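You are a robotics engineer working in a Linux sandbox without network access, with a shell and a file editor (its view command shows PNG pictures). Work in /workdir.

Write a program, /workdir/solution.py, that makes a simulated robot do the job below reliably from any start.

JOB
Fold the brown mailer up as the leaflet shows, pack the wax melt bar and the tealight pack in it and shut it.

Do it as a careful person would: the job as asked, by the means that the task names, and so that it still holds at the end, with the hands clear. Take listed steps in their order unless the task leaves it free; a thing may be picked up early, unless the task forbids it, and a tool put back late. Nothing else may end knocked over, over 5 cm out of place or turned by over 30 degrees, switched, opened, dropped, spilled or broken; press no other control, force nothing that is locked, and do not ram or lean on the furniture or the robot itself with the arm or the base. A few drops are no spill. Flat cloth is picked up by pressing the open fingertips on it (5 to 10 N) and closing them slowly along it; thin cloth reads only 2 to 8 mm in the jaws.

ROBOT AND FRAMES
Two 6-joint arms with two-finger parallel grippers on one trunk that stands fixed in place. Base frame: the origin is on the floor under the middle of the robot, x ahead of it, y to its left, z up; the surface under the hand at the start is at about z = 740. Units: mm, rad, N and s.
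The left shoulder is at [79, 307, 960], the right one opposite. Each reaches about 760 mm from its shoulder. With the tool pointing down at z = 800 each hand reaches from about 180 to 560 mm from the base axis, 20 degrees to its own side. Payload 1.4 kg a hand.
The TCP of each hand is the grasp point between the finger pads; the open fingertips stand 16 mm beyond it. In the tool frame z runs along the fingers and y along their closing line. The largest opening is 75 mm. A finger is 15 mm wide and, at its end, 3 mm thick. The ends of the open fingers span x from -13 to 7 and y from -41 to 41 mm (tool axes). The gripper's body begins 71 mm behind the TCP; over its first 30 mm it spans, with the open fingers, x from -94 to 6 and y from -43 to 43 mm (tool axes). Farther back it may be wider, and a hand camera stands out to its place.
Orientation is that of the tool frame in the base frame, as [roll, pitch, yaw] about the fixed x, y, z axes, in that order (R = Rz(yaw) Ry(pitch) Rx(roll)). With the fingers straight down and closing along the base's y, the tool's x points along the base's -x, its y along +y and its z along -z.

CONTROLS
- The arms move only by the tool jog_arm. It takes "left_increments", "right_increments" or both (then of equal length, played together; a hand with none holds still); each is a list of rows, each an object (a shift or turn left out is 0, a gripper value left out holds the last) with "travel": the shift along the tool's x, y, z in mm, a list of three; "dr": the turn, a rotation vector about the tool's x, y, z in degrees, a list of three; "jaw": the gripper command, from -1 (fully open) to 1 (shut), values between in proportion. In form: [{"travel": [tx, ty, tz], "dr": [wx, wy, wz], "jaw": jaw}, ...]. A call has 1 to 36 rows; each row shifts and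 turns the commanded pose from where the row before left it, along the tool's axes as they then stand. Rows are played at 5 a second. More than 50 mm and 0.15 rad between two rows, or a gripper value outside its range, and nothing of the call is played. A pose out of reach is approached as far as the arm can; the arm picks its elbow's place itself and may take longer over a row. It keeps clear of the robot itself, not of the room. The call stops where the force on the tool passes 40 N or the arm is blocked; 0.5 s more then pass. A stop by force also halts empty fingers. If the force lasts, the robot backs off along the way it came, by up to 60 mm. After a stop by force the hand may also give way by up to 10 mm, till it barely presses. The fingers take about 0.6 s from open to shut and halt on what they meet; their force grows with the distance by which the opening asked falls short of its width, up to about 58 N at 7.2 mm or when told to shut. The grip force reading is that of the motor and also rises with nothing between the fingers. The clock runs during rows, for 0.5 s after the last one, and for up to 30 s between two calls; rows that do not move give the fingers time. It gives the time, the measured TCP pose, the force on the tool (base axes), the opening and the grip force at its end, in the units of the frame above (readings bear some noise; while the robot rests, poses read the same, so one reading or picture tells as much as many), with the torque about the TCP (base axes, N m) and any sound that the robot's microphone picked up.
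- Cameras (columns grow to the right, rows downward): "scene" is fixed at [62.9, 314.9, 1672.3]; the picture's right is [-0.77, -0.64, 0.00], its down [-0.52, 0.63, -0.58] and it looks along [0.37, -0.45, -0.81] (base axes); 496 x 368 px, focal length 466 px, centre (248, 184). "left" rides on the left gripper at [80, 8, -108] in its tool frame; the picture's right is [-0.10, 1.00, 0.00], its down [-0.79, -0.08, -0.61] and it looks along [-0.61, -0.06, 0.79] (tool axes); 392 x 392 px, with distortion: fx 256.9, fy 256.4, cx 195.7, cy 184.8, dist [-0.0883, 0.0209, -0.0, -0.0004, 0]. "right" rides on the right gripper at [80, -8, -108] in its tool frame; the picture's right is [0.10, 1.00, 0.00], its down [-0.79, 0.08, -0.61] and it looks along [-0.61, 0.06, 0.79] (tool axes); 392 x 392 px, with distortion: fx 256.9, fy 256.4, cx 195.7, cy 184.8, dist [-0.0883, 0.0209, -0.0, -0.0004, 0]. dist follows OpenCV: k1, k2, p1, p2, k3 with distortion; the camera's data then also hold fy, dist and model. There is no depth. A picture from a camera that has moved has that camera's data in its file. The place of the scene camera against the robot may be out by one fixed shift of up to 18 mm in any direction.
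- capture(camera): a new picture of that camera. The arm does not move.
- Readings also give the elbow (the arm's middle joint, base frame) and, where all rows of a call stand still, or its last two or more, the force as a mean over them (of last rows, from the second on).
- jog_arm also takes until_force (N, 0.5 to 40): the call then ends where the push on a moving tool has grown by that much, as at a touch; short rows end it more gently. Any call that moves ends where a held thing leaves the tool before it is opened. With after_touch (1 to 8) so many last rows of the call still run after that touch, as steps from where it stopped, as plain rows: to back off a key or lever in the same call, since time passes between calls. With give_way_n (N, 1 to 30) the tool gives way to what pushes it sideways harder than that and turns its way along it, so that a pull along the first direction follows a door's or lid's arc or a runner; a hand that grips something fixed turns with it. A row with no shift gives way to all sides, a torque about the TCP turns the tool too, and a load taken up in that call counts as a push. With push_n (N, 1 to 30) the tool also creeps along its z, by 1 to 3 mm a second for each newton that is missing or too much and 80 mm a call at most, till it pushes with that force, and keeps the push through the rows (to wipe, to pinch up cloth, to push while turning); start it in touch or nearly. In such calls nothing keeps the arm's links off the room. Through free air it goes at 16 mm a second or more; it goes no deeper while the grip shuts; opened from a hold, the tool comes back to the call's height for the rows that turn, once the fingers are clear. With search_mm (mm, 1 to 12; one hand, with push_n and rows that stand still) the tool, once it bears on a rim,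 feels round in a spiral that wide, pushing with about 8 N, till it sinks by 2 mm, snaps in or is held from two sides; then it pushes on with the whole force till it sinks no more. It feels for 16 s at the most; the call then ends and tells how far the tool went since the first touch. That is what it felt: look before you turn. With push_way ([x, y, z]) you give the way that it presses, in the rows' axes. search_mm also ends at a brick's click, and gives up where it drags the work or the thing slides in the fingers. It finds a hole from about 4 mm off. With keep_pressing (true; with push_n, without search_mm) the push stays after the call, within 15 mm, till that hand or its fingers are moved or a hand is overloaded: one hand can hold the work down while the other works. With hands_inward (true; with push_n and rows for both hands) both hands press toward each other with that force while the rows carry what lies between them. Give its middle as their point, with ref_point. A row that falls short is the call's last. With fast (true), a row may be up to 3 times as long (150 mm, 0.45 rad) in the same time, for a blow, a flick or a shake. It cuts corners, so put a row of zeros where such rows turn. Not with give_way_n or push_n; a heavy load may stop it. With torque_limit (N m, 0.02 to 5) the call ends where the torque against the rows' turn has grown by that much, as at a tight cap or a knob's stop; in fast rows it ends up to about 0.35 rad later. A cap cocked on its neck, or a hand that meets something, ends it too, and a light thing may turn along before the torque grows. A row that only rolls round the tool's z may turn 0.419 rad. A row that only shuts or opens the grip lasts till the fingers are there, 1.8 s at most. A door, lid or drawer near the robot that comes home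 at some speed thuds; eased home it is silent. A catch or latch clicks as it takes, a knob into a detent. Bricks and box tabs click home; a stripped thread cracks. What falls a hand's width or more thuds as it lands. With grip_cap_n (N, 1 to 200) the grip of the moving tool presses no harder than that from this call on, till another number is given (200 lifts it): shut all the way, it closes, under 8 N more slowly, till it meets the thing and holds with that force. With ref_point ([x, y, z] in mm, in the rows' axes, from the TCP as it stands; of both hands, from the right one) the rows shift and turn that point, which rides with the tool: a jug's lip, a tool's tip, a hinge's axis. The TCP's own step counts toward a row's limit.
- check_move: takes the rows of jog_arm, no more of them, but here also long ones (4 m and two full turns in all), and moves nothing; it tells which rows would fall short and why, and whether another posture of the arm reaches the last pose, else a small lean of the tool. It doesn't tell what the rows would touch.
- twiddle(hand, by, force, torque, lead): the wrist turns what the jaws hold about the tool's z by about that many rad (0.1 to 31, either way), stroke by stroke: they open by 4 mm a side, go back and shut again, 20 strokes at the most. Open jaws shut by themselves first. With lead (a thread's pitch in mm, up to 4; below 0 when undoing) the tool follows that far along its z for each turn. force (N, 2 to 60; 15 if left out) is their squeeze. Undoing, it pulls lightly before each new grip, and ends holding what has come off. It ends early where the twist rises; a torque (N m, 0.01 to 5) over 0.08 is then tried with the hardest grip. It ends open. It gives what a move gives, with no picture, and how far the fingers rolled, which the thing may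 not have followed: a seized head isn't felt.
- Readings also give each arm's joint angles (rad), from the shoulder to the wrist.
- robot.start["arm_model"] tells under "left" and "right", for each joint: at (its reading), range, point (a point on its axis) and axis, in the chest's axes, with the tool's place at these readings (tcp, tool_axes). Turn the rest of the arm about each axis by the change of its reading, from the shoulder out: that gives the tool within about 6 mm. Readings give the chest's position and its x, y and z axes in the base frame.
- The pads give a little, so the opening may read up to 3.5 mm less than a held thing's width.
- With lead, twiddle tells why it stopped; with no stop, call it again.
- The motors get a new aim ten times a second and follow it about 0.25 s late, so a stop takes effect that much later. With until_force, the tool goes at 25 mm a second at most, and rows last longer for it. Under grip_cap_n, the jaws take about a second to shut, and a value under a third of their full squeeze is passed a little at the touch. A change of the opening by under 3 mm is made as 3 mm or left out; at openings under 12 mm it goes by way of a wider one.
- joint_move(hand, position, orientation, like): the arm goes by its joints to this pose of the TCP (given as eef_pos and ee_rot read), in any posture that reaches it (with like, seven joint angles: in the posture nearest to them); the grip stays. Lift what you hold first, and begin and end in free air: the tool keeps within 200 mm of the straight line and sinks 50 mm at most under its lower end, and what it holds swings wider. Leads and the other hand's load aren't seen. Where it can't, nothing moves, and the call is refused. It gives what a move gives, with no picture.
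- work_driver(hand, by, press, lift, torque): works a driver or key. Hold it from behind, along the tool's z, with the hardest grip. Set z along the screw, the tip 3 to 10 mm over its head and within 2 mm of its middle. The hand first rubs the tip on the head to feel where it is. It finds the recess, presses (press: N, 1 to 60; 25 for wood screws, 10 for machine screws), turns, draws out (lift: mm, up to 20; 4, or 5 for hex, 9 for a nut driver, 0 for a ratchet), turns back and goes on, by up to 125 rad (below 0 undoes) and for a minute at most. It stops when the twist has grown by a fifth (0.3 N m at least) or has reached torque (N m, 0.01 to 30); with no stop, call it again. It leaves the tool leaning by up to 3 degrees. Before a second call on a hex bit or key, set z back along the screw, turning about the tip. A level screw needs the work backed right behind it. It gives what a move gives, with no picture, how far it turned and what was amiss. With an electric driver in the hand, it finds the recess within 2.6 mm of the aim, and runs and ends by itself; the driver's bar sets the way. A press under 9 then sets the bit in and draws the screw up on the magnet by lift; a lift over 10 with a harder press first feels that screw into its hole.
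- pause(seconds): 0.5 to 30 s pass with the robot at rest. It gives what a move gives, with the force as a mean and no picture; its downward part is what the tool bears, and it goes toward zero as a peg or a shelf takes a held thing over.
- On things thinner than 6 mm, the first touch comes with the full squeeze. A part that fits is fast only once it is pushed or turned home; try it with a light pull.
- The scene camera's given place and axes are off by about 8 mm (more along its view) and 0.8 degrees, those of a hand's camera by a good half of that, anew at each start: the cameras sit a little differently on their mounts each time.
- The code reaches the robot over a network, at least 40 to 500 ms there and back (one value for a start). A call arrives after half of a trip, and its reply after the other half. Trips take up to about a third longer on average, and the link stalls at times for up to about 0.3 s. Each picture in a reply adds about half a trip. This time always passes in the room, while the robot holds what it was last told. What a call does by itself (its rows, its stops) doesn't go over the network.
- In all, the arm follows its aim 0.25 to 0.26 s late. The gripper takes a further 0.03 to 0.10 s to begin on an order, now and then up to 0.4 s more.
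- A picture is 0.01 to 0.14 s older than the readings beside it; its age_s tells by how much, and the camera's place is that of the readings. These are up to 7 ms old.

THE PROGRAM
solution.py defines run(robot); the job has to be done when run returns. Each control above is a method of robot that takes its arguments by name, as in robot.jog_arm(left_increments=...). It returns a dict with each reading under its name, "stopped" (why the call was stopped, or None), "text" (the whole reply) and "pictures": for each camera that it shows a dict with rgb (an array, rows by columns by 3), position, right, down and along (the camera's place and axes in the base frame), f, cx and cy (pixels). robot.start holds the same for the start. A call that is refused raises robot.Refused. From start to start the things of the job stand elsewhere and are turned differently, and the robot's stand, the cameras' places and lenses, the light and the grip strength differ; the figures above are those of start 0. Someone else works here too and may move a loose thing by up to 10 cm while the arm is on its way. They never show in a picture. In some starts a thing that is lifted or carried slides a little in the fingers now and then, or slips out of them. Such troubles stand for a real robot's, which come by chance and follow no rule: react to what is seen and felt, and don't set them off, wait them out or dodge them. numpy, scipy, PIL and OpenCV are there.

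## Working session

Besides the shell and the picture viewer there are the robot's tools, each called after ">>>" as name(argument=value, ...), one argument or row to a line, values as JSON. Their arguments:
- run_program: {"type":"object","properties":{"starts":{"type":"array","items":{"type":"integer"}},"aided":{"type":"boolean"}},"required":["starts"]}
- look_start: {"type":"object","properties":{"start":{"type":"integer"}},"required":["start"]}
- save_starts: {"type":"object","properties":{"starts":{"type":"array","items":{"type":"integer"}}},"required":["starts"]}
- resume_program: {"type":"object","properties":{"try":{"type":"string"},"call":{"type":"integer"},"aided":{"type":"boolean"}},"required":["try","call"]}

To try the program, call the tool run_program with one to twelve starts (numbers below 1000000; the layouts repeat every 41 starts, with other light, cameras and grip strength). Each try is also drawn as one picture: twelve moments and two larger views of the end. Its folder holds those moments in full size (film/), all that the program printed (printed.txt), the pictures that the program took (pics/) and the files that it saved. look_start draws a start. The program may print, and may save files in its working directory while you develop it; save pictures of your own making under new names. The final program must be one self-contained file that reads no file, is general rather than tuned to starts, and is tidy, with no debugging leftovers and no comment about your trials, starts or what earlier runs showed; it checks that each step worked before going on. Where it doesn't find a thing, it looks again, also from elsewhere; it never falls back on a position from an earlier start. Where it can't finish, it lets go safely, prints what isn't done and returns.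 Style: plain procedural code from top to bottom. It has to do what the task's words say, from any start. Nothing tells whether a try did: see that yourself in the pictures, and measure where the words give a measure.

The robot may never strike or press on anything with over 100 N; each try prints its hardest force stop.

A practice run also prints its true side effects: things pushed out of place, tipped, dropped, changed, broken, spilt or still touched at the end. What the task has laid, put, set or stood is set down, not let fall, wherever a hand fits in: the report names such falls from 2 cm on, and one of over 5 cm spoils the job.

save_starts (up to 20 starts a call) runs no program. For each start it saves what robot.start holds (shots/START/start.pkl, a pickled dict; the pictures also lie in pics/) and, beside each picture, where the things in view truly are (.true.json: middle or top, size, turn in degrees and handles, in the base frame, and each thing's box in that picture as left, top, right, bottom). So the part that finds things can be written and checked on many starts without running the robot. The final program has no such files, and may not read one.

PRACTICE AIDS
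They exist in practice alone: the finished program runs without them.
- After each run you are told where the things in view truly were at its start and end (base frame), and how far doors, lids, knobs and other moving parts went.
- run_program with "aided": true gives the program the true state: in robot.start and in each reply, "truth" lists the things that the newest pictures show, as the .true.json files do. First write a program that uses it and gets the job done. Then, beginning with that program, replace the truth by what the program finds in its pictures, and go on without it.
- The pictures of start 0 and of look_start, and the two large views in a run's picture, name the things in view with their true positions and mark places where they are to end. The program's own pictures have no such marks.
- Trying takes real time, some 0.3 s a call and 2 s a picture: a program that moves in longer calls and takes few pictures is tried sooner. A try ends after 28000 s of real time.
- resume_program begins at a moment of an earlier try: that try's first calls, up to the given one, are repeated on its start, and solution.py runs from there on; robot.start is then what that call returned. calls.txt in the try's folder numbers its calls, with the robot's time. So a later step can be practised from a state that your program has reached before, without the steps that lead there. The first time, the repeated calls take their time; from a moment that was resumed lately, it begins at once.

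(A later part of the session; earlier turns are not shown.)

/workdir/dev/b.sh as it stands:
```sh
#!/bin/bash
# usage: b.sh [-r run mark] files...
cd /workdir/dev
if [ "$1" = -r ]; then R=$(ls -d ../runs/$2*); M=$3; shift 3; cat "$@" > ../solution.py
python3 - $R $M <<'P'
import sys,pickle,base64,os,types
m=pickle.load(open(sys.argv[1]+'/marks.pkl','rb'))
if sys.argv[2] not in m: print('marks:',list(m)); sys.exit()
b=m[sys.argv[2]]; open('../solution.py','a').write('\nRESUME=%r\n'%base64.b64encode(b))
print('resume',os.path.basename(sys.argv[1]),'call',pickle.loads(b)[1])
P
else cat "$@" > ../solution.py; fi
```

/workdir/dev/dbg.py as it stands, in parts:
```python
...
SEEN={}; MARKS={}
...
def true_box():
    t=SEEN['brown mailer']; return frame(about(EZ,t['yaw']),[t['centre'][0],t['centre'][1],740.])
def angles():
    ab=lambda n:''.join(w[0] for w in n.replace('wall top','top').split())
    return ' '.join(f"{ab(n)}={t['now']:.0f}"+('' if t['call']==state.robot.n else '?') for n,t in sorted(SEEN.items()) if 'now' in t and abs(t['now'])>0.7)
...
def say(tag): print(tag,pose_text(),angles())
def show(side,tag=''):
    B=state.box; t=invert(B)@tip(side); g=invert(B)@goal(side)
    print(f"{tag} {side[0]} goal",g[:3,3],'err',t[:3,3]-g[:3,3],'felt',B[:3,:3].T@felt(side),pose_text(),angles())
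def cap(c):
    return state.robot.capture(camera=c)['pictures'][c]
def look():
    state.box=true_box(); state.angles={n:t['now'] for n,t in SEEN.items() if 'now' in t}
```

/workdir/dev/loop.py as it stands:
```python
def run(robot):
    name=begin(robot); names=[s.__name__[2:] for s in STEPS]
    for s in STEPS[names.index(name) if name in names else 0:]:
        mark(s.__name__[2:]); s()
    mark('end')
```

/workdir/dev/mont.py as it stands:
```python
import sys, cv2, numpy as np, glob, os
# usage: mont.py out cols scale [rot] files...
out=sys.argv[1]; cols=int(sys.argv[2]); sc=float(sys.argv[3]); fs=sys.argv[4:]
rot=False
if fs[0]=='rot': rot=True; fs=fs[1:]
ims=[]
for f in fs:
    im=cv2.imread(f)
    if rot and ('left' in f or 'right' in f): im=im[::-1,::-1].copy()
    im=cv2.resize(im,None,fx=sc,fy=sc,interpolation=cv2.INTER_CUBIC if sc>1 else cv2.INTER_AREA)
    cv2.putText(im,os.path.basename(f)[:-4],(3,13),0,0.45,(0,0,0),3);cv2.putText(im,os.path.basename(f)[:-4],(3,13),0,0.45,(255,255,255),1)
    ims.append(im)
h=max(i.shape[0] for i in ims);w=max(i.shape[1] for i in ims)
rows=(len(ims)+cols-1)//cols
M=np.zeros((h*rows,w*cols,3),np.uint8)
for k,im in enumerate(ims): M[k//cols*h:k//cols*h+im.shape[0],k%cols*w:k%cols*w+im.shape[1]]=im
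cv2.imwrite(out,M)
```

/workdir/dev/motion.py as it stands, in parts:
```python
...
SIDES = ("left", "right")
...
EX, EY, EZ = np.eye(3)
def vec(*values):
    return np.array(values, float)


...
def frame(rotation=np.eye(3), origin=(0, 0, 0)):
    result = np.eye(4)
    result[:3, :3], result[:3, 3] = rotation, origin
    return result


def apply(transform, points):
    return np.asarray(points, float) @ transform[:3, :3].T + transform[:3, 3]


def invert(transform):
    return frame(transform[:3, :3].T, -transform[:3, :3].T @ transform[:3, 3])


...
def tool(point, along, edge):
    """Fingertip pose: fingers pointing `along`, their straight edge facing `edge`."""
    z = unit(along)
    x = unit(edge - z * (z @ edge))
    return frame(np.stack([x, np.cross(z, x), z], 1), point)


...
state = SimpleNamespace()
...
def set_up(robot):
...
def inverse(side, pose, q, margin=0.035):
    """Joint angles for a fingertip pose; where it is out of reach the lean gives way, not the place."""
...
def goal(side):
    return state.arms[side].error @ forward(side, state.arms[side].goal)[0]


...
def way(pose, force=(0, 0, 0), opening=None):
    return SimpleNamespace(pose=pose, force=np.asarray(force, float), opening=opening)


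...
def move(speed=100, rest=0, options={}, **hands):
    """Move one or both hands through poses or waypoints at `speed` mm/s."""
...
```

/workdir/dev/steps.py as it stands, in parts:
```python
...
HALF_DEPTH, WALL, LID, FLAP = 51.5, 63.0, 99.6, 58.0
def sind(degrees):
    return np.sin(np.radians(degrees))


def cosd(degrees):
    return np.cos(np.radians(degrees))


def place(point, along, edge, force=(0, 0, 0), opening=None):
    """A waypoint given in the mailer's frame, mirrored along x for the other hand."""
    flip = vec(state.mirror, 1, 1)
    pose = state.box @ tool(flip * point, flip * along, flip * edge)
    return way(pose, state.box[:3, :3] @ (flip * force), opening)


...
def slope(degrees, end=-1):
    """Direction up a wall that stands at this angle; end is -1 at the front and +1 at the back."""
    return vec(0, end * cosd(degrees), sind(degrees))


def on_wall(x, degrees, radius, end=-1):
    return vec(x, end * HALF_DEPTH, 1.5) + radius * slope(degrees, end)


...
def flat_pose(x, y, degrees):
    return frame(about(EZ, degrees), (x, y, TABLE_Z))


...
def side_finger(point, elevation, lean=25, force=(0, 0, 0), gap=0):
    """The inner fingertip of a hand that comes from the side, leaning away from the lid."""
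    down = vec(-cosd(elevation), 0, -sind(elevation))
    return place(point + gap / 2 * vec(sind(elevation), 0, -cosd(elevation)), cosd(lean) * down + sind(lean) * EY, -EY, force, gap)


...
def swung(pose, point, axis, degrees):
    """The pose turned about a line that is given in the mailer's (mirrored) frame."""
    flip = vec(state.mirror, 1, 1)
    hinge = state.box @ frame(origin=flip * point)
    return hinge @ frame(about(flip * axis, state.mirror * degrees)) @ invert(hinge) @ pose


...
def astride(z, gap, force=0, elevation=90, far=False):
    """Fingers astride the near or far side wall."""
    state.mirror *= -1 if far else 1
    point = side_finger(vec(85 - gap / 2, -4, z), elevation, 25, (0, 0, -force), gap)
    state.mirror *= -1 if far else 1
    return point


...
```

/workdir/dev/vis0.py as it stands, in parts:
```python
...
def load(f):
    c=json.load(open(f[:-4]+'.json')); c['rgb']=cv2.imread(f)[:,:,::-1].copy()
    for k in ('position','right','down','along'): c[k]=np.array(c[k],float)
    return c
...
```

>>> resume_program(
  try="049_start35",
  call=249,
  aided=true,
)

```text
start 35: the program ran to its end; ended at 509 s after 12 calls; force stops 0; side effects: order box is still touched; order box right side is still touched; order box right inner is still touched; order box left side is still touched; order box left inner is still touched; picture: runs/051_start35/film.png
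truly, at the start (base frame, mm): brown mailer middle [486.0, 11.0, 741.0], turned -92.0 degrees; wax melt bar middle [470.0, 294.0, 749.0], turned -107.0 degrees; brown mailer inside top [490.0, 10.0, 743.0], turned -92.0 degrees; tealight pack middle [482.0, -339.0, 749.0], turned -95.0 degrees; brown mailer left front ear middle [407.0, 120.0, 741.0], turned to -0.0 degrees (shut 90.0, open 0.0); brown mailer front wall middle [403.0, 13.0, 741.0], turned to 0.0 degrees (shut 90.0, open 0.0); brown mailer left outer wall middle [489.0, 130.0, 741.0], turned to -0.0 degrees (shut 90.0, open 0.0); brown mailer left wall top middle [490.0, 165.0, 741.0], turned to -0.0 degrees (shut 90.0, open 0.0); brown mailer left inner wall middle [491.0, 199.0, 741.0], turned to -0.0 degrees (shut 90.0, open 0.0); brown mailer right front ear middle [401.0, -95.0, 741.0], turned to -0.0 degrees (shut 90.0, open 0.0); brown mailer left back ear middle [570.0, 116.0, 741.0], turned to 0.0 degrees (shut 90.0, open 0.0); brown mailer back wall middle [569.0, 8.0, 741.0], turned to -0.0 degrees (shut 90.0, open 0.0); brown mailer right outer wall middle [482.0, -109.0, 741.0], turned to -0.0 degrees (shut 90.0, open 0.0); brown mailer right wall top middle [481.0, -144.0, 741.0], turned to -0.0 degrees (shut 90.0, open 0.0); brown mailer right back ear middle [564.0, -99.0, 741.0], turned to 0.0 degrees (shut 90.0, open 0.0); brown mailer right inner wall middle [480.0, -178.0, 741.0], turned to -0.0 degrees (shut 90.0, open 0.0)
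truly, at the end (base frame, mm): brown mailer middle [418.0, -21.0, 741.0], turned -75.0 degrees; wax melt bar middle [465.0, 261.0, 749.0], turned -107.0 degrees; brown mailer inside top [422.0, -20.0, 743.0], turned -75.0 degrees; tealight pack middle [482.0, -339.0, 749.0], turned -95.0 degrees; brown mailer right outer wall middle [441.0, -106.0, 773.0], turned to 90.4 degrees (shut 90.0, open 0.0); brown mailer right inner wall middle [439.0, -100.0, 775.0], turned to 100.0 degrees (shut 90.0, open 0.0); brown mailer left front ear middle [368.0, 53.0, 772.0], turned to 89.9 degrees (shut 90.0, open 0.0); brown mailer left inner wall middle [397.0, 58.0, 775.0], turned to 97.5 degrees (shut 90.0, open 0.0); brown mailer left outer wall middle [395.0, 64.0, 773.0], turned to 90.4 degrees (shut 90.0, open 0.0); brown mailer left wall top middle [396.0, 61.0, 805.0], turned to 82.9 degrees (shut 90.0, open 0.0); brown mailer right front ear middle [411.0, -111.0, 772.0], turned to 90.0 degrees (shut 90.0, open 0.0); brown mailer right wall top middle [440.0, -102.0, 805.0], turned to 80.4 degrees (shut 90.0, open 0.0); brown mailer front wall middle [368.0, -34.0, 773.0], turned to 88.7 degrees (shut 90.0, open 0.0); brown mailer back wall middle [469.0, -7.0, 773.0], turned to 88.7 degrees (shut 90.0, open 0.0); brown mailer left lid wing middle [459.0, 94.0, 852.0], turned to 0.1 degrees (shut 90.0, open 0.0); brown mailer right lid wing middle [511.0, -100.0, 852.0], turned to 0.0 degrees (shut 90.0, open 0.0)
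truly, parts that move: brown mailer left front ear turns from 90 (shut) to 0 (open) degrees: -0 at the start, -0 to 89.9 on the way, 89.9 at the end; brown mailer front wall turns from 90 (shut) to 0 (open) degrees: 0 at the start, 0 to 88.7 on the way, 88.7 at the end; brown mailer left outer wall turns from 90 (shut) to 0 (open) degrees: -0 at the start, -0 to 90.4 on the way, 90.4 at the end; brown mailer left wall top turns from 90 (shut) to 0 (open) degrees: -0 at the start, -0 to 82.9 on the way, 82.9 at the end; brown mailer left inner wall turns from 90 (shut) to 0 (open) degrees: -0 at the start, -0 to 97.6 on the way, 97.5 at the end; brown mailer right front ear turns from 90 (shut) to 0 (open) degrees: -0 at the start, -0 to 90 on the way, 90 at the end; brown mailer left back ear turns from 90 (shut) to 0 (open) degrees: 0 at the start, 0 to 0 on the way, 0 at the end; brown mailer back wall turns from 90 (shut) to 0 (open) degrees: -0 at the start, -0 to 89.4 on the way, 88.7 at the end
.25 open 39.5 grip 0.1 tip [ 87.8 -45.7  94.6] felt [ 0.3 -1.8  3.7] [417 -21 741 y-76 t0]
down o 89.9 t 69.5 i 109.0 sum 178.5 tab x 80.07 z 3.25 open 29.4 grip 0.1 tip [ 87.9 -11.6  10.8] felt [-0.8  3.  -6. ] [417 -21 741 y-76 t0]
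cap1.5 o 90.3 t 68.8 i 109.7 sum 178.5 tab x 80.09 z 3.27 open 13.9 grip 1.6 tip [86.6 -8.8 11.3] felt [-0.6  2.3 -5.3] [417 -21 741 y-76 t0]
cap3 o 90.3 t 70.0 i 110.1 sum 180.1 tab x 81.82 z 3.13 open 9.7 grip 33.4 tip [85.5 -8.1 11. ] felt [ 0.1  1.9 -4.1] [417 -21 741 y-76 t0]
cap5 o 90.3 t 69.9 i 110.1 sum 180.0 tab x 81.71 z 3.14 open 9.4 grip 32.6 tip [85.4 -8.  11. ] felt [ 0.2  1.9 -4.1] [417 -21 741 y-76 t0]
cap8 o 90.3 t 69.9 i 110.1 sum 180.0 tab x 81.71 z 3.14 open 9.4 grip 32.4 tip [85.3 -7.9 11. ] felt [ 0.2  1.9 -4.1] [417 -21 741 y-75 t0]
open o 89.9 t 69.6 i 109.0 sum 178.6 tab x 80.18 z 3.24 open 25.4 grip 0.0 tip [86.7 -7.8 10.8] felt [-0.3  2.  -4.4] [417 -21 741 y-75 t0]
cap12 o 90.4 t 68.8 i 111.2 sum 180.0 tab x 81.75 z 3.25 open 10.1 grip 9.0 tip [84.7 -7.7 39.2] felt [ 0.6 -0.6  4.2] [418 -21 742 y-75 t0]
push10 o 90.4 t 74.0 i 106.1 sum 180.1 tab x 81.67 z 2.66 open 10.3 grip 10.1 tip [84.6 -7.4 37.1] felt [ 0.7 -1.4  5.7] [418 -21 741 y-75 t0]
None time_s: 502.9 | left_eef_pos: [378.1, 57.6, 782.5] | left_ee_rot: [3.103, 0.421, -2.915] | left_force: [-0.1, 2.6, 15.1] | left_mean force: [-0.13, 2.03, 14.78] | left_ft_torque: [-0.29, 0.0, 0.15] | left_opening: 8.6 | left_finger_force: 57.6 | left_joint angles: [0.717, 0.607, 0.0, 1.854, 0.456, 1.93, 0.909] | left
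SOUND heard: click
push18 o 90.4 t 79.6 i 100.7 sum 180.3 tab x 81.74 z 2.00 open 10.5 grip 11.7 tip [84.1 -3.8 29.9] felt [ 1.  -4.6 11.4] [418 -21 741 y-75 t0]
None time_s: 505.7 | left_eef_pos: [378.2, 57.6, 782.4] | left_ee_rot: [3.103, 0.421, -2.915] | left_force: [-1.3, 2.0, 14.9] | left_mean force: [-0.35, 1.99, 14.58] | left_ft_torque: [-0.33, -0.09, 0.22] | left_opening: 8.6 | left_finger_force: 57.3 | left_joint angles: [0.717, 0.607, 0.0, 1.854, 0.456, 1.932, 0.911] | l
push25 o 90.4 t 80.4 i 100.0 sum 180.4 tab x 81.84 z 1.91 open 10.5 grip 11.1 tip [83.8  9.6  2.8] felt [  2.  -17.2  33.8] [418 -21 741 y-75 t0]
None time_s: 508.4 | left_eef_pos: [378.2, 57.6, 782.4] | left_ee_rot: [3.103, 0.421, -2.913] | left_force: [0.0, 2.2, 14.6] | left_mean force: [-0.4, 2.18, 15.1] | left_ft_torque: [-0.32, -0.16, 0.22] | left_opening: 8.6 | left_finger_force: 57.3 | left_joint angles: [0.717, 0.607, 0.0, 1.854, 0.456, 1.932, 0.911] | left
```

```bash
cd /workdir/dev; cat >> steps.py <<'P'


def seat_side(side):
    for grip, push in ((12, 15), (18, 18)):
        move(speed=70, **{side: [astride(20, 28), astride(44, 28)]})
        move(rest=6, options=dict(grip_cap_n=grip), **{side: astride(44, 0)})
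        move(speed=25, rest=4, **{side: [astride(38, 0, push), astride(20, 0, push)]}); show(side, 'wiped')
        if "click" in state.reply["text"]:
            return True
        move(rest=2, **{side: astride(30, 28)})
    return False


def pack(side, item, height, floor):
    sign = 1 if side == "left" else -1
    edge = item[:3, 0] * np.sign(item[1, 0]) * -sign
    grasp = tool(item[:3, 3] + 8 * EZ, -EZ, edge)
    move(speed=200, **{side: [way(frame(origin=(0, 0, 110)) @ grasp, opening=72)]}); cap(side)
    move(speed=100, rest=1, **{side: grasp}); show(side, 'at item')
    move(rest=6, options=dict(grip_cap_n=14), **{side: way(grasp, opening=0)})
    print(state.reply[side + '_opening'], state.reply[side + '_finger_force'])
    state.mirror = -sign
    down = place(vec(0, 2, floor + 8), -EZ, -EX).pose
    move(speed=130, **{side: [frame(origin=(0, 0, 95)) @ grasp, frame(origin=(0, 0, 92 - floor)) @ down]}); cap(side); show(side, 'over')
    move(speed=60, rest=1, **{side: frame(origin=(0, 0, -2)) @ down}); show(side, 'down')
    move(rest=2, **{side: way(goal(side), opening=50)})
    move(speed=100, **{side: [frame(origin=(0, 0, 100 - floor)) @ down, frame(origin=(0, sign * 220, 110 - floor)) @ down]}); cap(side)
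    for n in ('wax melt bar', 'tealight pack'):
        t = SEEN[n]; print(n, apply(invert(true_box()), t['centre']), t['yaw'] - SEEN['brown mailer']['yaw'], t['tilt'])
P
cat > e23.py <<'P'
STRICT=False
def item(n):
    t=SEEN[n]; return flat_pose(*t['centre'][:2],t['yaw'])
def s_seat():
    print(seat_side('right')); say('seated')
    move(speed=100,options=dict(grip_cap_n=200),right=[astride(30,30),astride(30,30),astride(95,30),side_finger(vec(220,-10,130),80)],left=[astride(36,30,0,far=True),astride(36,30,0,far=True),astride(95,30,far=True)])
    state.mirror=-1; move(speed=150,left=side_finger(vec(220,-10,130),80)); cap('scene'); look(); say('free')
def s_pack():
    pack('right',item('tealight pack'),19,3); look()
def s_pack2():
    pack('left',item('wax melt bar'),18,22); look(); say('packed')
STEPS=[s_seat,s_pack,s_pack2]
P
python3 -c "
import json;d=json.load(open('/workdir/shots/35/pics/000_scene.true.json'))
for t in d['things']:
    if 'wax' in t['name'] or 'tea' in t['name']: print(t)"
./b.sh -r 049 seat motion.py dbg.py steps.py e23.py loop.py
```

```text
{'name': 'wax melt bar', 'centre': [470.0, 294.0, 749.0], 'size': [100.0, 42.0, 18.0], 'yaw': -107.0, 'tilt': 0, 'foot_top_z': [740.0, 758.0], 'box': [223, 283, 268, 338]}
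{'name': 'tealight pack', 'centre': [482.0, -339.0, 749.0], 'size': [120.0, 42.0, 19.0], 'yaw': -95.0, 'tilt': 0, 'foot_top_z': [740.0, 759.0], 'box': [279, 119, 301, 145]}
resume 049_start35 call 242
```

>>> resume_program(
  try="049_start35",
  call=242,
  aided=true,
)

```text
start 35: the program ran to its end; ended at 536 s after 30 calls; force stops 0; side effects: none; picture: runs/052_start35/film.png
truly, at the start (base frame, mm): brown mailer middle [486.0, 11.0, 741.0], turned -92.0 degrees; wax melt bar middle [470.0, 294.0, 749.0], turned -107.0 degrees; brown mailer inside top [490.0, 10.0, 743.0], turned -92.0 degrees; tealight pack middle [482.0, -339.0, 749.0], turned -95.0 degrees; brown mailer left front ear middle [407.0, 120.0, 741.0], turned to -0.0 degrees (shut 90.0, open 0.0); brown mailer front wall middle [403.0, 13.0, 741.0], turned to 0.0 degrees (shut 90.0, open 0.0); brown mailer left outer wall middle [489.0, 130.0, 741.0], turned to -0.0 degrees (shut 90.0, open 0.0); brown mailer left wall top middle [490.0, 165.0, 741.0], turned to -0.0 degrees (shut 90.0, open 0.0); brown mailer left inner wall middle [491.0, 199.0, 741.0], turned to -0.0 degrees (shut 90.0, open 0.0); brown mailer right front ear middle [401.0, -95.0, 741.0], turned to -0.0 degrees (shut 90.0, open 0.0); brown mailer left back ear middle [570.0, 116.0, 741.0], turned to 0.0 degrees (shut 90.0, open 0.0); brown mailer back wall middle [569.0, 8.0, 741.0], turned to -0.0 degrees (shut 90.0, open 0.0); brown mailer right outer wall middle [482.0, -109.0, 741.0], turned to -0.0 degrees (shut 90.0, open 0.0); brown mailer right wall top middle [481.0, -144.0, 741.0], turned to -0.0 degrees (shut 90.0, open 0.0); brown mailer right back ear middle [564.0, -99.0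, 741.0], turned to 0.0 degrees (shut 90.0, open 0.0); brown mailer right inner wall middle [480.0, -178.0, 741.0], turned to -0.0 degrees (shut 90.0, open 0.0)
truly, at the end (base frame, mm): brown mailer middle [430.0, -24.0, 741.0], turned -86.0 degrees; brown mailer left lid wing middle [493.0, 80.0, 851.0], turned to -1.5 degrees (shut 90.0, open 0.0); brown mailer right lid wing middle [506.0, -119.0, 851.0], turned to 0.0 degrees (shut 90.0, open 0.0); brown mailer lid middle [500.0, -20.0, 851.0], turned to -19.0 degrees (shut 90.0, open 0.0); brown mailer front wall middle [378.0, -28.0, 773.0], turned to 89.3 degrees (shut 90.0, open 0.0); brown mailer back wall middle [482.0, -21.0, 773.0], turned to 88.9 degrees (shut 90.0, open 0.0); brown mailer tuck flap middle [527.0, -18.0, 924.0], turned to -1.2 degrees (shut 90.0, open 0.0); lavender pane middle [653.0, 470.0, 807.0], turned -90.0 degrees; heather pane middle [773.0, 470.0, 807.0], turned -90.0 degrees
truly, parts that move: brown mailer left front ear turns from 90 (shut) to 0 (open) degrees: -0 at the start, -0 to 89.9 on the way, 89.4 at the end; brown mailer front wall turns from 90 (shut) to 0 (open) degrees: 0 at the start, 0 to 89.3 on the way, 89.3 at the end; brown mailer left outer wall turns from 90 (shut) to 0 (open) degrees: -0 at the start, -0 to 90.4 on the way, 89.6 at the end; brown mailer left wall top turns from 90 (shut) to 0 (open) degrees: -0 at the start, -0 to 82.9 on the way, 82.5 at the end; brown mailer left inner wall turns from 90 (shut) to 0 (open) degrees: -0 at the start, -0 to 98.1 on the way, 96.8 at the end; brown mailer right front ear turns from 90 (shut) to 0 (open) degrees: -0 at the start, -0 to 90.1 on the way, 89.5 at the end; brown mailer left back ear turns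 from 90 (shut) to 0 (open) degrees: 0 at the start, 0 to 0 on the way, 0 at the end; brown mailer back wall turns from 90 (shut) to 0 (open) degrees: -0 at the start, -0 to 91.2 on the way, 88.9 at the end
wiped r goal [85. -4. 20.] err [ 3.5 -7.6 12.4] felt [ -0.2   6.6 -30.2] [417 -22 741 y-76 t0] bw=89? fw=89 lbe=90? lfe=90 liw=98 low=90 lt=83 l=-18? rbe=90 rfe=90 riw=105 row=90 rt=75 tf=-2?
SOUND heard: click
wiped r goal [85. -4. 20.] err [  4.2 -10.2  11.8] felt [ -0.1   6.8 -33.6] [417 -22 741 y-76 t0] bw=89? fw=89 lbe=90? lfe=90 liw=98 low=90 lt=83 l=-18? rbe=90 rfe=90 riw=99 row=90 rt=81 tf=-2?
True
seated [417 -22 741 y-76 t0] bw=89? fw=89 lbe=90? lfe=90 liw=98 low=90 lt=83 l=-18? rbe=90 rfe=90 riw=99 row=90 rt=81 tf=-2?
free [423 -24 741 y-78 t0] bw=89? fw=89? lbe=90? lfe=89 liw=97 low=90 lt=82 l=-18 rbe=90 rfe=90 riw=98 row=90 rt=81 tf=-1?
at item r goal [320.4  -7.8   8. ] err [ 3.  -2.2  2.4] felt [-1.3  2.  -3.7] [423 -24 741 y-78 t0] bw=89? fw=89 lbe=90? lfe=89 liw=97 low=90 lt=82 l=-18 rbe=90 rfe=90? riw=98 row=90? rt=81 tf=-1
42.2 12.5
over r goal [  0.   2. 100.] err [-6.2 -8.5 -3.2] felt [0.1 0.2 1.7] [423 -24 741 y-78 t0] bw=89 fw=89 lbe=90? lfe=89 liw=97 low=90 lt=82 l=-18 rbe=90 rfe=90? riw=98 row=90? rt=81 tf=-1
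down r goal [0. 2. 9.] err [ -5.4 -11.6   4.7] felt [-1.7  1.8 -4.8] [423 -24 741 y-78 t0] bw=89 fw=89 lbe=90? lfe=89 liw=97 low=90 lt=82 l=-18 rbe=90 rfe=90? riw=98 row=90? rt=81 tf=-1?
wax melt bar [-269.4  103.3    9. ] -29.0 0
tealight pack [-10.1  -9.1  12. ] 3.0 0
at item l goal [-269.4  103.3    8. ] err [-8.1 -6.7 -2.4] felt [ 1.8 -0.  -2.1] [420 -24 741 y-78 t0] bw=89? fw=89 lbe=90? lfe=89? liw=97? low=90 lt=82 l=-19 rbe=90? rfe=90? riw=98 row=90? rt=81 tf=-1
41.2 11.3
over l goal [ -0.3   2.3 100. ] err [-0.4 -1.9 -7.4] felt [ 0.  -0.7  1.7] [421 -29 741 y-80 t0] bw=90 fw=89 lbe=90? lfe=89 liw=97 low=90 lt=82 l=-18 rbe=90? rfe=90? riw=98 row=90 rt=81 tf=-1
down l goal [-0.3  2.3 28. ] err [-3.6 -7.8  5.4] felt [ 3.   0.1 -4.5] [421 -29 745 y-81 t4] bw=88 fw=89 lbe=90? lfe=89 liw=97 llw=-2 low=90 lt=82 l=-25 rbe=90? rfe=90? riw=98 row=90 rt=81 tf=-1?
wax melt bar [ -4.8 -10.7  31. ] -16.0 0
tealight pack [-10.6  -8.3  12. ] 3.0 0
packed [430 -24 741 y-86 t0] bw=89? fw=89 lbe=90? lfe=89? liw=97? llw=-2 low=90 lt=82 l=-19 rbe=90? rfe=90? riw=98 row=90? rt=81 tf=-1
```

```bash
cd /workdir/dev; cat >> steps.py <<'P'


def lid_finger(point, lid, elevation, swing=0, gap=0, push=(0, 0, 0)):
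    """The front fingertip at (across, up the lid, off its inner face); the hand comes from the side."""
    axes = np.stack([EX, slope(90 + lid, 1), slope(180 + lid, 1)], 1)
    back = vec(cosd(elevation) * cosd(swing), sind(elevation), cosd(elevation) * sind(swing))
    middle = point - gap / 2 * vec(-sind(swing), 0, cosd(swing))
    return place(on_wall(0, 90, WALL, 1) + axes @ middle, -axes @ back, -axes[:, 1], axes @ push, gap)


def pinch_lid(side, lid):
    move(speed=160, **{side: [lid_finger(vec(190, 130, 20), lid, 35, gap=40), lid_finger(vec(140, 85, 20), lid, 25, gap=40)]}); cap(side)
    move(speed=90, **{side: lid_finger(vec(62, 50, 20), lid, 25, gap=40)})
    move(rest=4, **{side: lid_finger(vec(62, 50, 0), lid, 25)})
    move(rest=1, **{side: lid_finger(vec(62, 50, 0), lid, 25, push=(0, -5, 0))}); show(side, 'lid held')


def crease_flap(side, lid, peak):
    def finger(degrees, x=45, radius=42):
        point = vec(x, LID + radius * cosd(degrees) + 5 * sind(degrees), radius * sind(degrees) - 5 * cosd(degrees))
        return lid_finger(point, lid, 25, push=max(degrees, 0) / 50 * vec(0, -sind(degrees), cosd(degrees)))

    move(speed=160, **{side: [finger(-30, 170, 60), finger(-30)]}); cap(side); show(side, 'behind flap')
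    move(speed=70, rest=15, **{side: [finger(a) for a in np.linspace(-10, peak, 9)]}); cap(side); show(side, 'flap peak')
    move(speed=110, **{side: [finger(a) for a in np.linspace(peak - 15, 60, 4)] + [finger(50, 150)]}); cap(side); say('flap rest')


def fold_wing(side, lid, peak):
    def finger(degrees, gap=60, radius=38):
        point = vec(77 + radius * cosd(degrees), 58, radius * sind(degrees)) + 3 * vec(sind(degrees), 0, -cosd(degrees))
        return lid_finger(point, lid, 12, gap=gap)

    move(speed=140, **{side: [lid_finger(vec(165, 90, -14), lid, 20, gap=10), finger(-20, 10)]}); show(side, 'behind wing')
    move(speed=70, **{side: [finger(a, 10) for a in (0, 20, 40)] + [finger(60, 60), finger(75, 70), finger(75, 70), finger(90, 70), finger(110, 70), finger(130, 60)]}); cap(side); show(side, 'wing 130')
    gap = 38 * sind(peak) + 4.5
    move(speed=40, rest=12, **{side: [finger(peak - 10, 40), finger(peak, gap)]}); cap(side); show(side, 'wing peak')
    return lambda lid: lid_finger(vec(77 + 38 * cosd(peak), 58, gap - 1.5), lid, 12, gap=gap)
P
cat > e24.py <<'P'
STRICT=False
def s_end():
    cap('scene'); look(); state.lid=state.angles['lid']+5
    state.mirror=-1; pinch_lid('left',state.lid)
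    state.mirror=1; crease_flap('right',state.lid,135)
def s_wing():
    state.mirror=1; fold_wing('right',state.lid,158)
def s_wing2():
    state.mirror=-1
    move(speed=100,left=[lid_finger(vec(62,50,20),state.lid,25,gap=40)]*2+[lid_finger(vec(150,80,20),state.lid,25,gap=40)]); cap('left'); say('left off')
    fold_wing('left',state.lid,158)
def s_carry():
    paths={}
    for side in SIDES:
        state.mirror=1; g=goal(side)
        paths[side]=[swung(g,on_wall(0,90,WALL,1),EX,a) for a in np.linspace(0,50-state.lid,8)]
    move(speed=60,rest=8,**paths); cap('scene'); show('left'); show('right')
    for side,m in (('right',1),('left',-1)):
        state.mirror=m
        move(speed=50,**{side:[lid_finger(vec(50,60,30),50,12,gap=40),lid_finger(vec(80,68,36),50,12,gap=46),lid_finger(vec(130,75,36),50,12,gap=46)]}); cap(side); show(side,'out')
    cap('scene'); say('free')
STEPS=[s_end,s_wing,s_wing2,s_carry]
P
./b.sh -r 052 end motion.py dbg.py steps.py e24.py loop.py
```

```text
resume 052_start35 call 272
```

>>> resume_program(
  try="052_start35",
  call=272,
  aided=true,
)

```text
start 35: the program ran to its end; ended at 650 s after 34 calls; force stops 0; side effects: none; picture: runs/053_start35/film.png
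truly, at the start (base frame, mm): brown mailer middle [486.0, 11.0, 741.0], turned -92.0 degrees; wax melt bar middle [470.0, 294.0, 749.0], turned -107.0 degrees; brown mailer inside top [490.0, 10.0, 743.0], turned -92.0 degrees; tealight pack middle [482.0, -339.0, 749.0], turned -95.0 degrees; brown mailer left front ear middle [407.0, 120.0, 741.0], turned to -0.0 degrees (shut 90.0, open 0.0); brown mailer front wall middle [403.0, 13.0, 741.0], turned to 0.0 degrees (shut 90.0, open 0.0); brown mailer left outer wall middle [489.0, 130.0, 741.0], turned to -0.0 degrees (shut 90.0, open 0.0); brown mailer left wall top middle [490.0, 165.0, 741.0], turned to -0.0 degrees (shut 90.0, open 0.0); brown mailer left inner wall middle [491.0, 199.0, 741.0], turned to -0.0 degrees (shut 90.0, open 0.0); brown mailer right front ear middle [401.0, -95.0, 741.0], turned to -0.0 degrees (shut 90.0, open 0.0); brown mailer left back ear middle [570.0, 116.0, 741.0], turned to 0.0 degrees (shut 90.0, open 0.0); brown mailer back wall middle [569.0, 8.0, 741.0], turned to -0.0 degrees (shut 90.0, open 0.0); brown mailer right outer wall middle [482.0, -109.0, 741.0], turned to -0.0 degrees (shut 90.0, open 0.0); brown mailer right wall top middle [481.0, -144.0, 741.0], turned to -0.0 degrees (shut 90.0, open 0.0); brown mailer right back ear middle [564.0, -99.0, 741.0], turned to 0.0 degrees (shut 90.0, open 0.0); brown mailer right inner wall middle [480.0, -178.0, 741.0], turned to -0.0 degrees (shut 90.0, open 0.0)
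truly, at the end (base frame, mm): brown mailer middle [319.0, -3.0, 741.0], turned -133.0 degrees; wax melt bar middle [317.0, 6.0, 771.0], turned -147.0 degrees; brown mailer inside top [322.0, -6.0, 743.0], turned -133.0 degrees; brown mailer left wall top middle [377.0, 59.0, 805.0], turned to 82.5 degrees (shut 90.0, open 0.0); brown mailer left outer wall middle [380.0, 61.0, 773.0], turned to 89.6 degrees (shut 90.0, open 0.0); brown mailer left lid wing middle [436.0, 24.0, 852.0], turned to 0.9 degrees (shut 90.0, open 0.0); brown mailer right lid wing middle [300.0, -122.0, 852.0], turned to 0.0 degrees (shut 90.0, open 0.0); brown mailer lid middle [368.0, -49.0, 852.0], turned to -17.7 degrees (shut 90.0, open 0.0); brown mailer tuck flap middle [385.0, -65.0, 926.0], turned to 1.3 degrees (shut 90.0, open 0.0); brown mailer front wall middle [281.0, 32.0, 773.0], turned to 89.5 degrees (shut 90.0, open 0.0); brown mailer back wall middle [357.0, -38.0, 773.0], turned to 89.8 degrees (shut 90.0, open 0.0); brown mailer right back ear middle [282.0, -85.0, 772.0], turned to 89.5 degrees (shut 90.0, open 0.0); brown mailer right wall top middle [261.0, -65.0, 805.0], turned to 80.9 degrees (shut 90.0, open 0.0); brown mailer right inner wall middle [263.0, -63.0, 775.0], turned to 98.4 degrees (shut 90.0, open 0.0); brown mailer right outer wall middle [259.0, -68.0, 773.0], turned to 89.6 degrees (shut 90.0, open 0.0); brown mailer right front ear middle [240.0, -45.0, 772.0], turned to 89.5 degrees (shut 90.0, open 0.0)
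truly, parts that move: brown mailer left front ear turns from 90 (shut) to 0 (open) degrees: -0 at the start, -0 to 89.9 on the way, 89.4 at the end; brown mailer front wall turns from 90 (shut) to 0 (open) degrees: 0 at the start, 0 to 89.5 on the way, 89.5 at the end; brown mailer left outer wall turns from 90 (shut) to 0 (open) degrees: -0 at the start, -0 to 90.4 on the way, 89.6 at the end; brown mailer left wall top turns from 90 (shut) to 0 (open) degrees: -0 at the start, -0 to 82.9 on the way, 82.5 at the end; brown mailer left inner wall turns from 90 (shut) to 0 (open) degrees: -0 at the start, -0 to 97.7 on the way, 96.8 at the end; brown mailer right front ear turns from 90 (shut) to 0 (open) degrees: -0 at the start, -0 to 90 on the way, 89.5 at the end; brown mailer left back ear turns from 90 (shut) to 0 (open) degrees: 0 at the start, 0 to 0 on the way, 0 at the end; brown mailer back wall turns from 90 (shut) to 0 (open) degrees: -0 at the start, -0 to 91.2 on the way, 89.8 at the end
t [400 -37 741 y-104 t0] bw=91 fw=89 lbe=90? lfe=89? liw=97? llw=-1 low=90 lt=82 l=-14 rbe=90? rfe=90? riw=98 row=90 rt=81
behind wing r goal [111.6  85.7 115.7] err [-4.  -5.6 -1.6] felt [-0.1  2.1  2.1] [400 -37 741 y-104 t0] bw=91 fw=89 lbe=90? lfe=89? liw=97? llw=-1 low=90 lt=82 l=-14 rbe=90? rfe=90? riw=98 row=90 rt=81
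wing 130 r goal [ 54.9  64.5 121. ] err [ -2.5  -4.9 -12.7] felt [-1.6  4.5  1.2] [400 -31 741 y-102 t0] bw=91 fw=89 lbe=90? lfe=89? liw=97? llw=-1 low=90 lt=82 l=-13 rbe=90 rfe=90? riw=98 row=90 rt=81
wing peak r goal [ 42.9  58.1 122.6] err [ -3.3  -7.5 -11.2] felt [-0.5  3.1  1.6] [399 -31 741 y-103 t0] bw=91 fw=89 lbe=90? lfe=89? liw=97? llw=-1 low=90 lt=82 l=-14 rbe=90? rfe=90? riw=98 row=90 rt=81
left off [400 -31 741 y-103 t0] bw=90 fw=89 lbe=90? lfe=89? liw=97? llw=-1 low=90 lt=82 l=-14 rbe=90? rfe=90? riw=98 row=90 rt=81 tf=1
behind wing l goal [-114.8   81.   113.9] err [-1.6 -5.7 -4.6] felt [ 1.1 -1.6  4.2] [400 -31 741 y-103 t0] bw=90 fw=89 lbe=90? lfe=89? liw=97? llw=-1 low=90 lt=82 l=-14 rbe=90? rfe=90? riw=98 row=90 rt=81 tf=1
wing 130 l goal [-58.8  59.9 119.2] err [-5.  -1.7 -4.9] felt [4.7 1.6 0.4] [399 -36 741 y-105 t0] bw=90 fw=89 lbe=90? lfe=89? liw=97? low=90 lt=82 l=-14 rbe=90? rfe=90? riw=98? row=90 rt=81 tf=1
wing peak l goal [-47.   53.5 120.8] err [ -3.9  -8.5 -14.9] felt [-0.6 -3.9  5.7] [360 -35 744 y-112 t2] bw=90 fw=90 lbe=90? lfe=89? liw=97? llw=7 low=90 lt=82 l=-28 rbe=90? rfe=90? riw=98? row=90 rt=81 tf=5
STOP stopped in row 6 (left hand): the held thing left the tool; the commanded pose is now the measured one
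 l goal [-51.   33.6 104.7] err [-0.  0.  0.] felt [-0.2 -0.2  0.1] [351 -33 742 y-116 t0] bw=90 fw=90 lbe=90? lfe=89? liw=97? llw=6 low=90 lt=82 l=-23 rbe=90? rfe=90? riw=98? row=90 rt=81 tf=2
 r goal [ 40.9  37.7 114. ] err [0. 0. 0.] felt [ 0.  -0.1 -0.1] [351 -33 742 y-116 t0] bw=90 fw=90 lbe=90? lfe=89? liw=97? llw=6 low=90 lt=82 l=-23 rbe=90? rfe=90? riw=98? row=90 rt=81 tf=2
out r goal [129.9 -14.3 102.8] err [ 1.8 -0.5 -1.5] felt [ 2.  -2.2  1.8] [330 0 742 y-135 t0] bw=90 fw=90 lbe=90? lfe=89? liw=97? llw=7 low=90 lt=82 l=-24 rbe=90 rfe=90? riw=98? row=90 rt=81? tf=1
out l goal [-131.5  -15.5  102. ] err [-0.6 -2.1 -3. ] felt [-1.9 -0.2  1.6] [319 -3 741 y-133 t0] bw=90 fw=90 lbe=90? lfe=89? liw=97? llw=1 low=90 lt=82 l=-18 rbe=90 rfe=90 riw=98 row=90 rt=81 tf=1
free [319 -3 741 y-133 t0] bw=90 fw=90 lbe=90? lfe=89? liw=97? llw=1 low=90 lt=82 l=-18 rbe=90 rfe=90 riw=98 row=90 rt=81 tf=1
```

```bash
cd /workdir/dev; head -8 ../runs/053_start35/printed.txt | cut -c1-210; cat last.sh; ls ../runs/053_start35/pics/*.png; ./last.sh 4 0.7
```

```text
lid held l goal [-66.1  59.1 111.3] err [ -4.  -16.  -27.7] felt [ 2.9 -0.4  0.2] [432 -39 741 y-94 t0] bw=89 fw=89 lbe=90? lfe=89? liw=97 llw=-2 low=90 lt=82 l=-18 rbe=90? rfe=90 riw=98 row=90 rt=81 tf=-1
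behind flap r goal [ 45.8 106.5 187.8] err [-5.4 -5.9 -1.3] felt [0.3 1.1 2.4] [432 -39 741 y-94 t0] bw=89 fw=89 lbe=90? lfe=89? liw=97? llw=-2 low=90 lt=82 l=-16 rbe=90? rfe=90? riw=98 row=90 rt=81? tf=-1
flap peak r goal [ 45.   37.  143.8] err [ 0.9 -0.2 -8. ] felt [-0.5  2.3 -1. ] [400 -37 741 y-104 t0] bw=91 fw=89 lbe=90? lfe=89? liw=97? llw=-1 low=90 lt=82 l=-11 rbe=90? rfe=90? riw=98 row=90 rt=81?
flap rest [400 -37 741 y-104 t0] bw=91 fw=89 lbe=90? lfe=89? liw=97? llw=-1 low=90 lt=82 l=-14 rbe=90? rfe=90? riw=98 row=90 rt=81
behind wing r goal [111.6  85.7 115.7] err [-4.  -5.6 -1.6] felt [-0.1  2.1  2.1] [400 -37 741 y-104 t0] bw=91 fw=89 lbe=90? lfe=89? liw=97? llw=-1 low=90 lt=82 l=-14 rbe=90? rfe=90? riw=98 row=90 rt=81
wing 130 r goal [ 54.9  64.5 121. ] err [ -2.5  -4.9 -12.7] felt [-1.6  4.5  1.2] [400 -31 741 y-102 t0] bw=91 fw=89 lbe=90? lfe=89? liw=97? llw=-1 low=90 lt=82 l=-13 rbe=90 rfe=90? riw=98 row=90 rt=81
wing peak r goal [ 42.9  58.1 122.6] err [ -3.3  -7.5 -11.2] felt [-0.5  3.1  1.6] [399 -31 741 y-103 t0] bw=91 fw=89 lbe=90? lfe=89? liw=97? llw=-1 low=90 lt=82 l=-14 rbe=90? rfe=90? riw=98 row=90 rt=81
left off [400 -31 741 y-103 t0] bw=90 fw=89 lbe=90? lfe=89? liw=97? llw=-1 low=90 lt=82 l=-14 rbe=90? rfe=90? riw=98 row=90 rt=81 tf=1
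#!/bin/bash
# usage: last.sh [cols] [scale] [n-th last]
cd /workdir/dev; R=$(ls -d ../runs/*/ | tail -${3:-1} | head -1); P=$R/pics
python3 mont.py ../v/m.png ${1:-4} ${2:-1} rot $(ls $P/*.png | grep -v /000_)
../runs/053_start35/pics/331_left.png
../runs/053_start35/pics/332_scene.png
../runs/053_start35/pics/334_left.png
../runs/053_start35/pics/341_right.png
../runs/053_start35/pics/343_right.png
../runs/053_start35/pics/345_right.png
../runs/053_start35/pics/348_right.png
../runs/053_start35/pics/350_right.png
../runs/053_start35/pics/352_left.png
../runs/053_start35/pics/357_left.png
../runs/053_start35/pics/360_left.png
../runs/053_start35/pics/362_scene.png
../runs/053_start35/pics/364_right.png
../runs/053_start35/pics/366_left.png
../runs/053_start35/pics/367_scene.png
```

View /workdir/v/m.png

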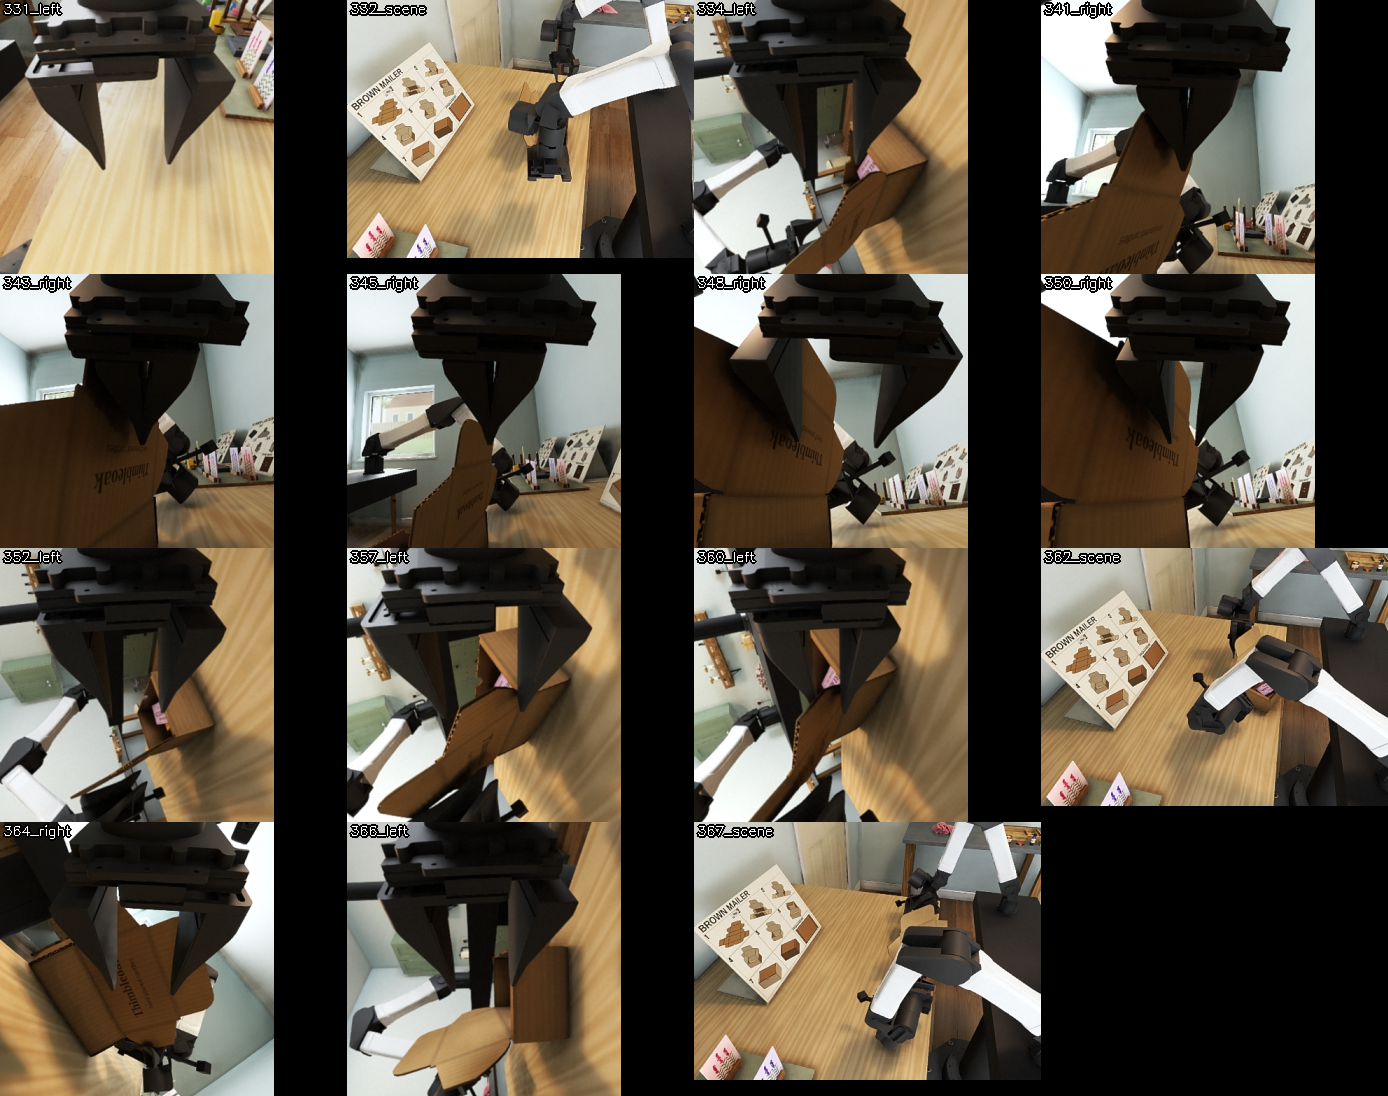

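```bash
cd /workdir/dev; cat > off.py <<'P'
import pickle,sys,types
exec(open('motion.py').read()); exec(open('dbg.py').read()); exec(open('steps.py').read())
st=pickle.load(open('../shots/35/start.pkl','rb'))
set_up(types.SimpleNamespace(start=st)); state.mirror=1
NEUTRAL=vec(0,0.4,1.6,0.8,1.57,0)
def chk(side,w,tag=''):
    pose=w.pose if hasattr(w,'pose') else w
    best=None
    for j6 in (0,-1.4,1.4):
        s=NEUTRAL.copy(); s[5]=j6; s[0]=np.arctan2(pose[1,3]-(300 if side=='left' else -300),pose[0,3]-60)
        r=inverse(side,pose,s)
        if best is None or r[1]+r[2]<best[1]+best[2]-0.1: best=r
    print(tag,side[0],np.round(best[0],2).tolist(),'miss %.1f mm %.1f deg'%best[1:])
    return best
P
cat > t6.py <<'P'
exec(open('off.py').read())
for s in SIDES: print(np.round(state.arms[s].limits,2).tolist(), np.round(state.arms[s].axes,2).tolist())
for xc in (380,430):
  state.box=flat_pose(xc,-25,-90)
  for side,m in (('right',1),('left',-1)):
    state.mirror=m
    for lid in (-13,20,50):
      for el in (12,25,40):
        chk(side,lid_finger(vec(50,58,20),lid,el,gap=20),f'x{xc} lid{lid} el{el}')
P
python3 t6.py
```

```text
[[-2.58, 3.02], [-1.54, 2.06], [0.03, 3.05], [-1.54, 1.54], [0.03, 3.11], [-2.06, 2.06]] [[0.0, 0.0, -1.0], [0.51, 0.86, 0.0], [0.51, 0.86, 0.0], [0.51, 0.86, 0.0], [0.86, -0.51, 0.0], [0.0, 0.01, 1.0]]
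[[-2.58, 3.02], [-1.54, 2.06], [0.03, 3.05], [-1.54, 1.54], [0.03, 3.11], [-2.06, 2.06]] [[0.0, 0.0, 1.0], [0.59, 0.81, 0.0], [0.59, 0.81, 0.0], [0.59, 0.81, 0.0], [-0.81, 0.59, -0.01], [0.0, -0.01, -1.0]]
x380 lid-13 el12 r [0.14, 0.63, 1.89, 0.2, 0.22, -0.91] miss 0.0 mm 0.0 deg
x380 lid-13 el25 r [0.19, 0.63, 1.7, 0.62, 0.43, -1.11] miss 0.0 mm 0.0 deg
x380 lid-13 el40 r [0.27, 0.65, 1.51, 0.88, 0.68, -1.14] miss 0.0 mm 0.0 deg
x380 lid20 el12 r [0.18, 0.46, 2.4, -0.61, 0.31, -1.01] miss 0.0 mm 0.0 deg
x380 lid20 el25 r [0.25, 0.3, 2.37, -0.28, 0.57, -1.12] miss 0.0 mm 0.0 deg
x380 lid20 el40 r [0.37, 0.2, 2.31, -0.05, 0.88, -1.11] miss 0.0 mm 0.0 deg
x380 lid50 el12 r [0.21, 0.69, 2.66, -1.43, 0.4, -1.21] miss 0.0 mm 0.0 deg
x380 lid50 el25 r [0.33, 0.51, 2.76, -1.27, 0.72, -1.25] miss 0.0 mm 0.0 deg
x380 lid50 el40 r [0.51, 0.33, 2.8, -1.09, 1.12, -1.22] miss 0.0 mm 0.0 deg
x380 lid-13 el12 l [0.26, 0.63, 1.97, -0.26, 0.3, -0.51] miss 0.0 mm 0.0 deg
x380 lid-13 el25 l [0.31, 0.62, 1.73, 0.37, 0.47, -0.85] miss 0.0 mm 0.0 deg
x380 lid-13 el40 l [0.38, 0.68, 1.47, 0.76, 0.7, -0.97] miss 0.0 mm 0.0 deg
x380 lid20 el12 l [0.32, 0.52, 2.39, -0.86, 0.44, -0.79] miss 0.0 mm 0.0 deg
x380 lid20 el25 l [0.4, 0.35, 2.34, -0.44, 0.68, -0.95] miss 0.0 mm 0.0 deg
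x380 lid20 el40 l [0.51, 0.27, 2.24, -0.13, 0.98, -0.98] miss 0.0 mm 0.0 deg
x380 lid50 el12 l [0.39, 0.73, 2.6, -1.5, 0.56, -1.1] miss 0.0 mm 0.2 deg
x380 lid50 el25 l [0.51, 0.55, 2.68, -1.3, 0.88, -1.15] miss 0.0 mm 0.0 deg
x380 lid50 el40 l [0.67, 0.39, 2.69, -1.06, 1.27, -1.14] miss 0.0 mm 0.0 deg
x430 lid-13 el12 r [0.13, 0.79, 1.58, 0.41, 0.22, -0.97] miss 0.0 mm 0.0 deg
x430 lid-13 el25 r [0.17, 0.81, 1.37, 0.81, 0.43, -1.16] miss 0.0 mm 0.0 deg
x430 lid-13 el40 r [0.24, 0.86, 1.14, 1.07, 0.68, -1.19] miss 0.0 mm 0.0 deg
x430 lid20 el12 r [0.15, 0.57, 2.17, -0.43, 0.3, -1.06] miss 0.0 mm 0.0 deg
x430 lid20 el25 r [0.22, 0.44, 2.14, -0.15, 0.55, -1.17] miss 0.0 mm 0.0 deg
x430 lid20 el40 r [0.32, 0.36, 2.09, 0.05, 0.85, -1.17] miss 0.0 mm 0.0 deg
x430 lid50 el12 r [0.18, 0.71, 2.46, -1.21, 0.36, -1.24] miss 0.0 mm 0.0 deg
x430 lid50 el25 r [0.27, 0.55, 2.56, -1.09, 0.67, -1.29] miss 0.0 mm 0.0 deg
x430 lid50 el40 r [0.42, 0.41, 2.61, -0.95, 1.05, -1.26] miss 0.0 mm 0.0 deg
x430 lid-13 el12 l [0.23, 0.77, 1.68, -0.05, 0.28, -0.59] miss 0.0 mm 0.0 deg
x430 lid-13 el25 l [0.28, 0.8, 1.4, 0.57, 0.46, -0.92] miss 0.0 mm 0.0 deg
x430 lid-13 el40 l [0.34, 0.89, 1.1, 0.97, 0.69, -1.03] miss 0.0 mm 0.0 deg
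x430 lid20 el12 l [0.28, 0.61, 2.16, -0.69, 0.4, -0.84] miss 0.0 mm 0.0 deg
x430 lid20 el25 l [0.35, 0.48, 2.12, -0.3, 0.64, -1.0] miss 0.0 mm 0.0 deg
x430 lid20 el40 l [0.45, 0.41, 2.03, -0.02, 0.93, -1.04] miss 0.0 mm 0.0 deg
x430 lid50 el12 l [0.33, 0.75, 2.41, -1.31, 0.51, -1.13] miss 0.0 mm 0.0 deg
x430 lid50 el25 l [0.43, 0.59, 2.5, -1.13, 0.81, -1.19] miss 0.0 mm 0.0 deg
x430 lid50 el40 l [0.57, 0.46, 2.52, -0.94, 1.18, -1.19] miss 0.0 mm 0.0 deg
```

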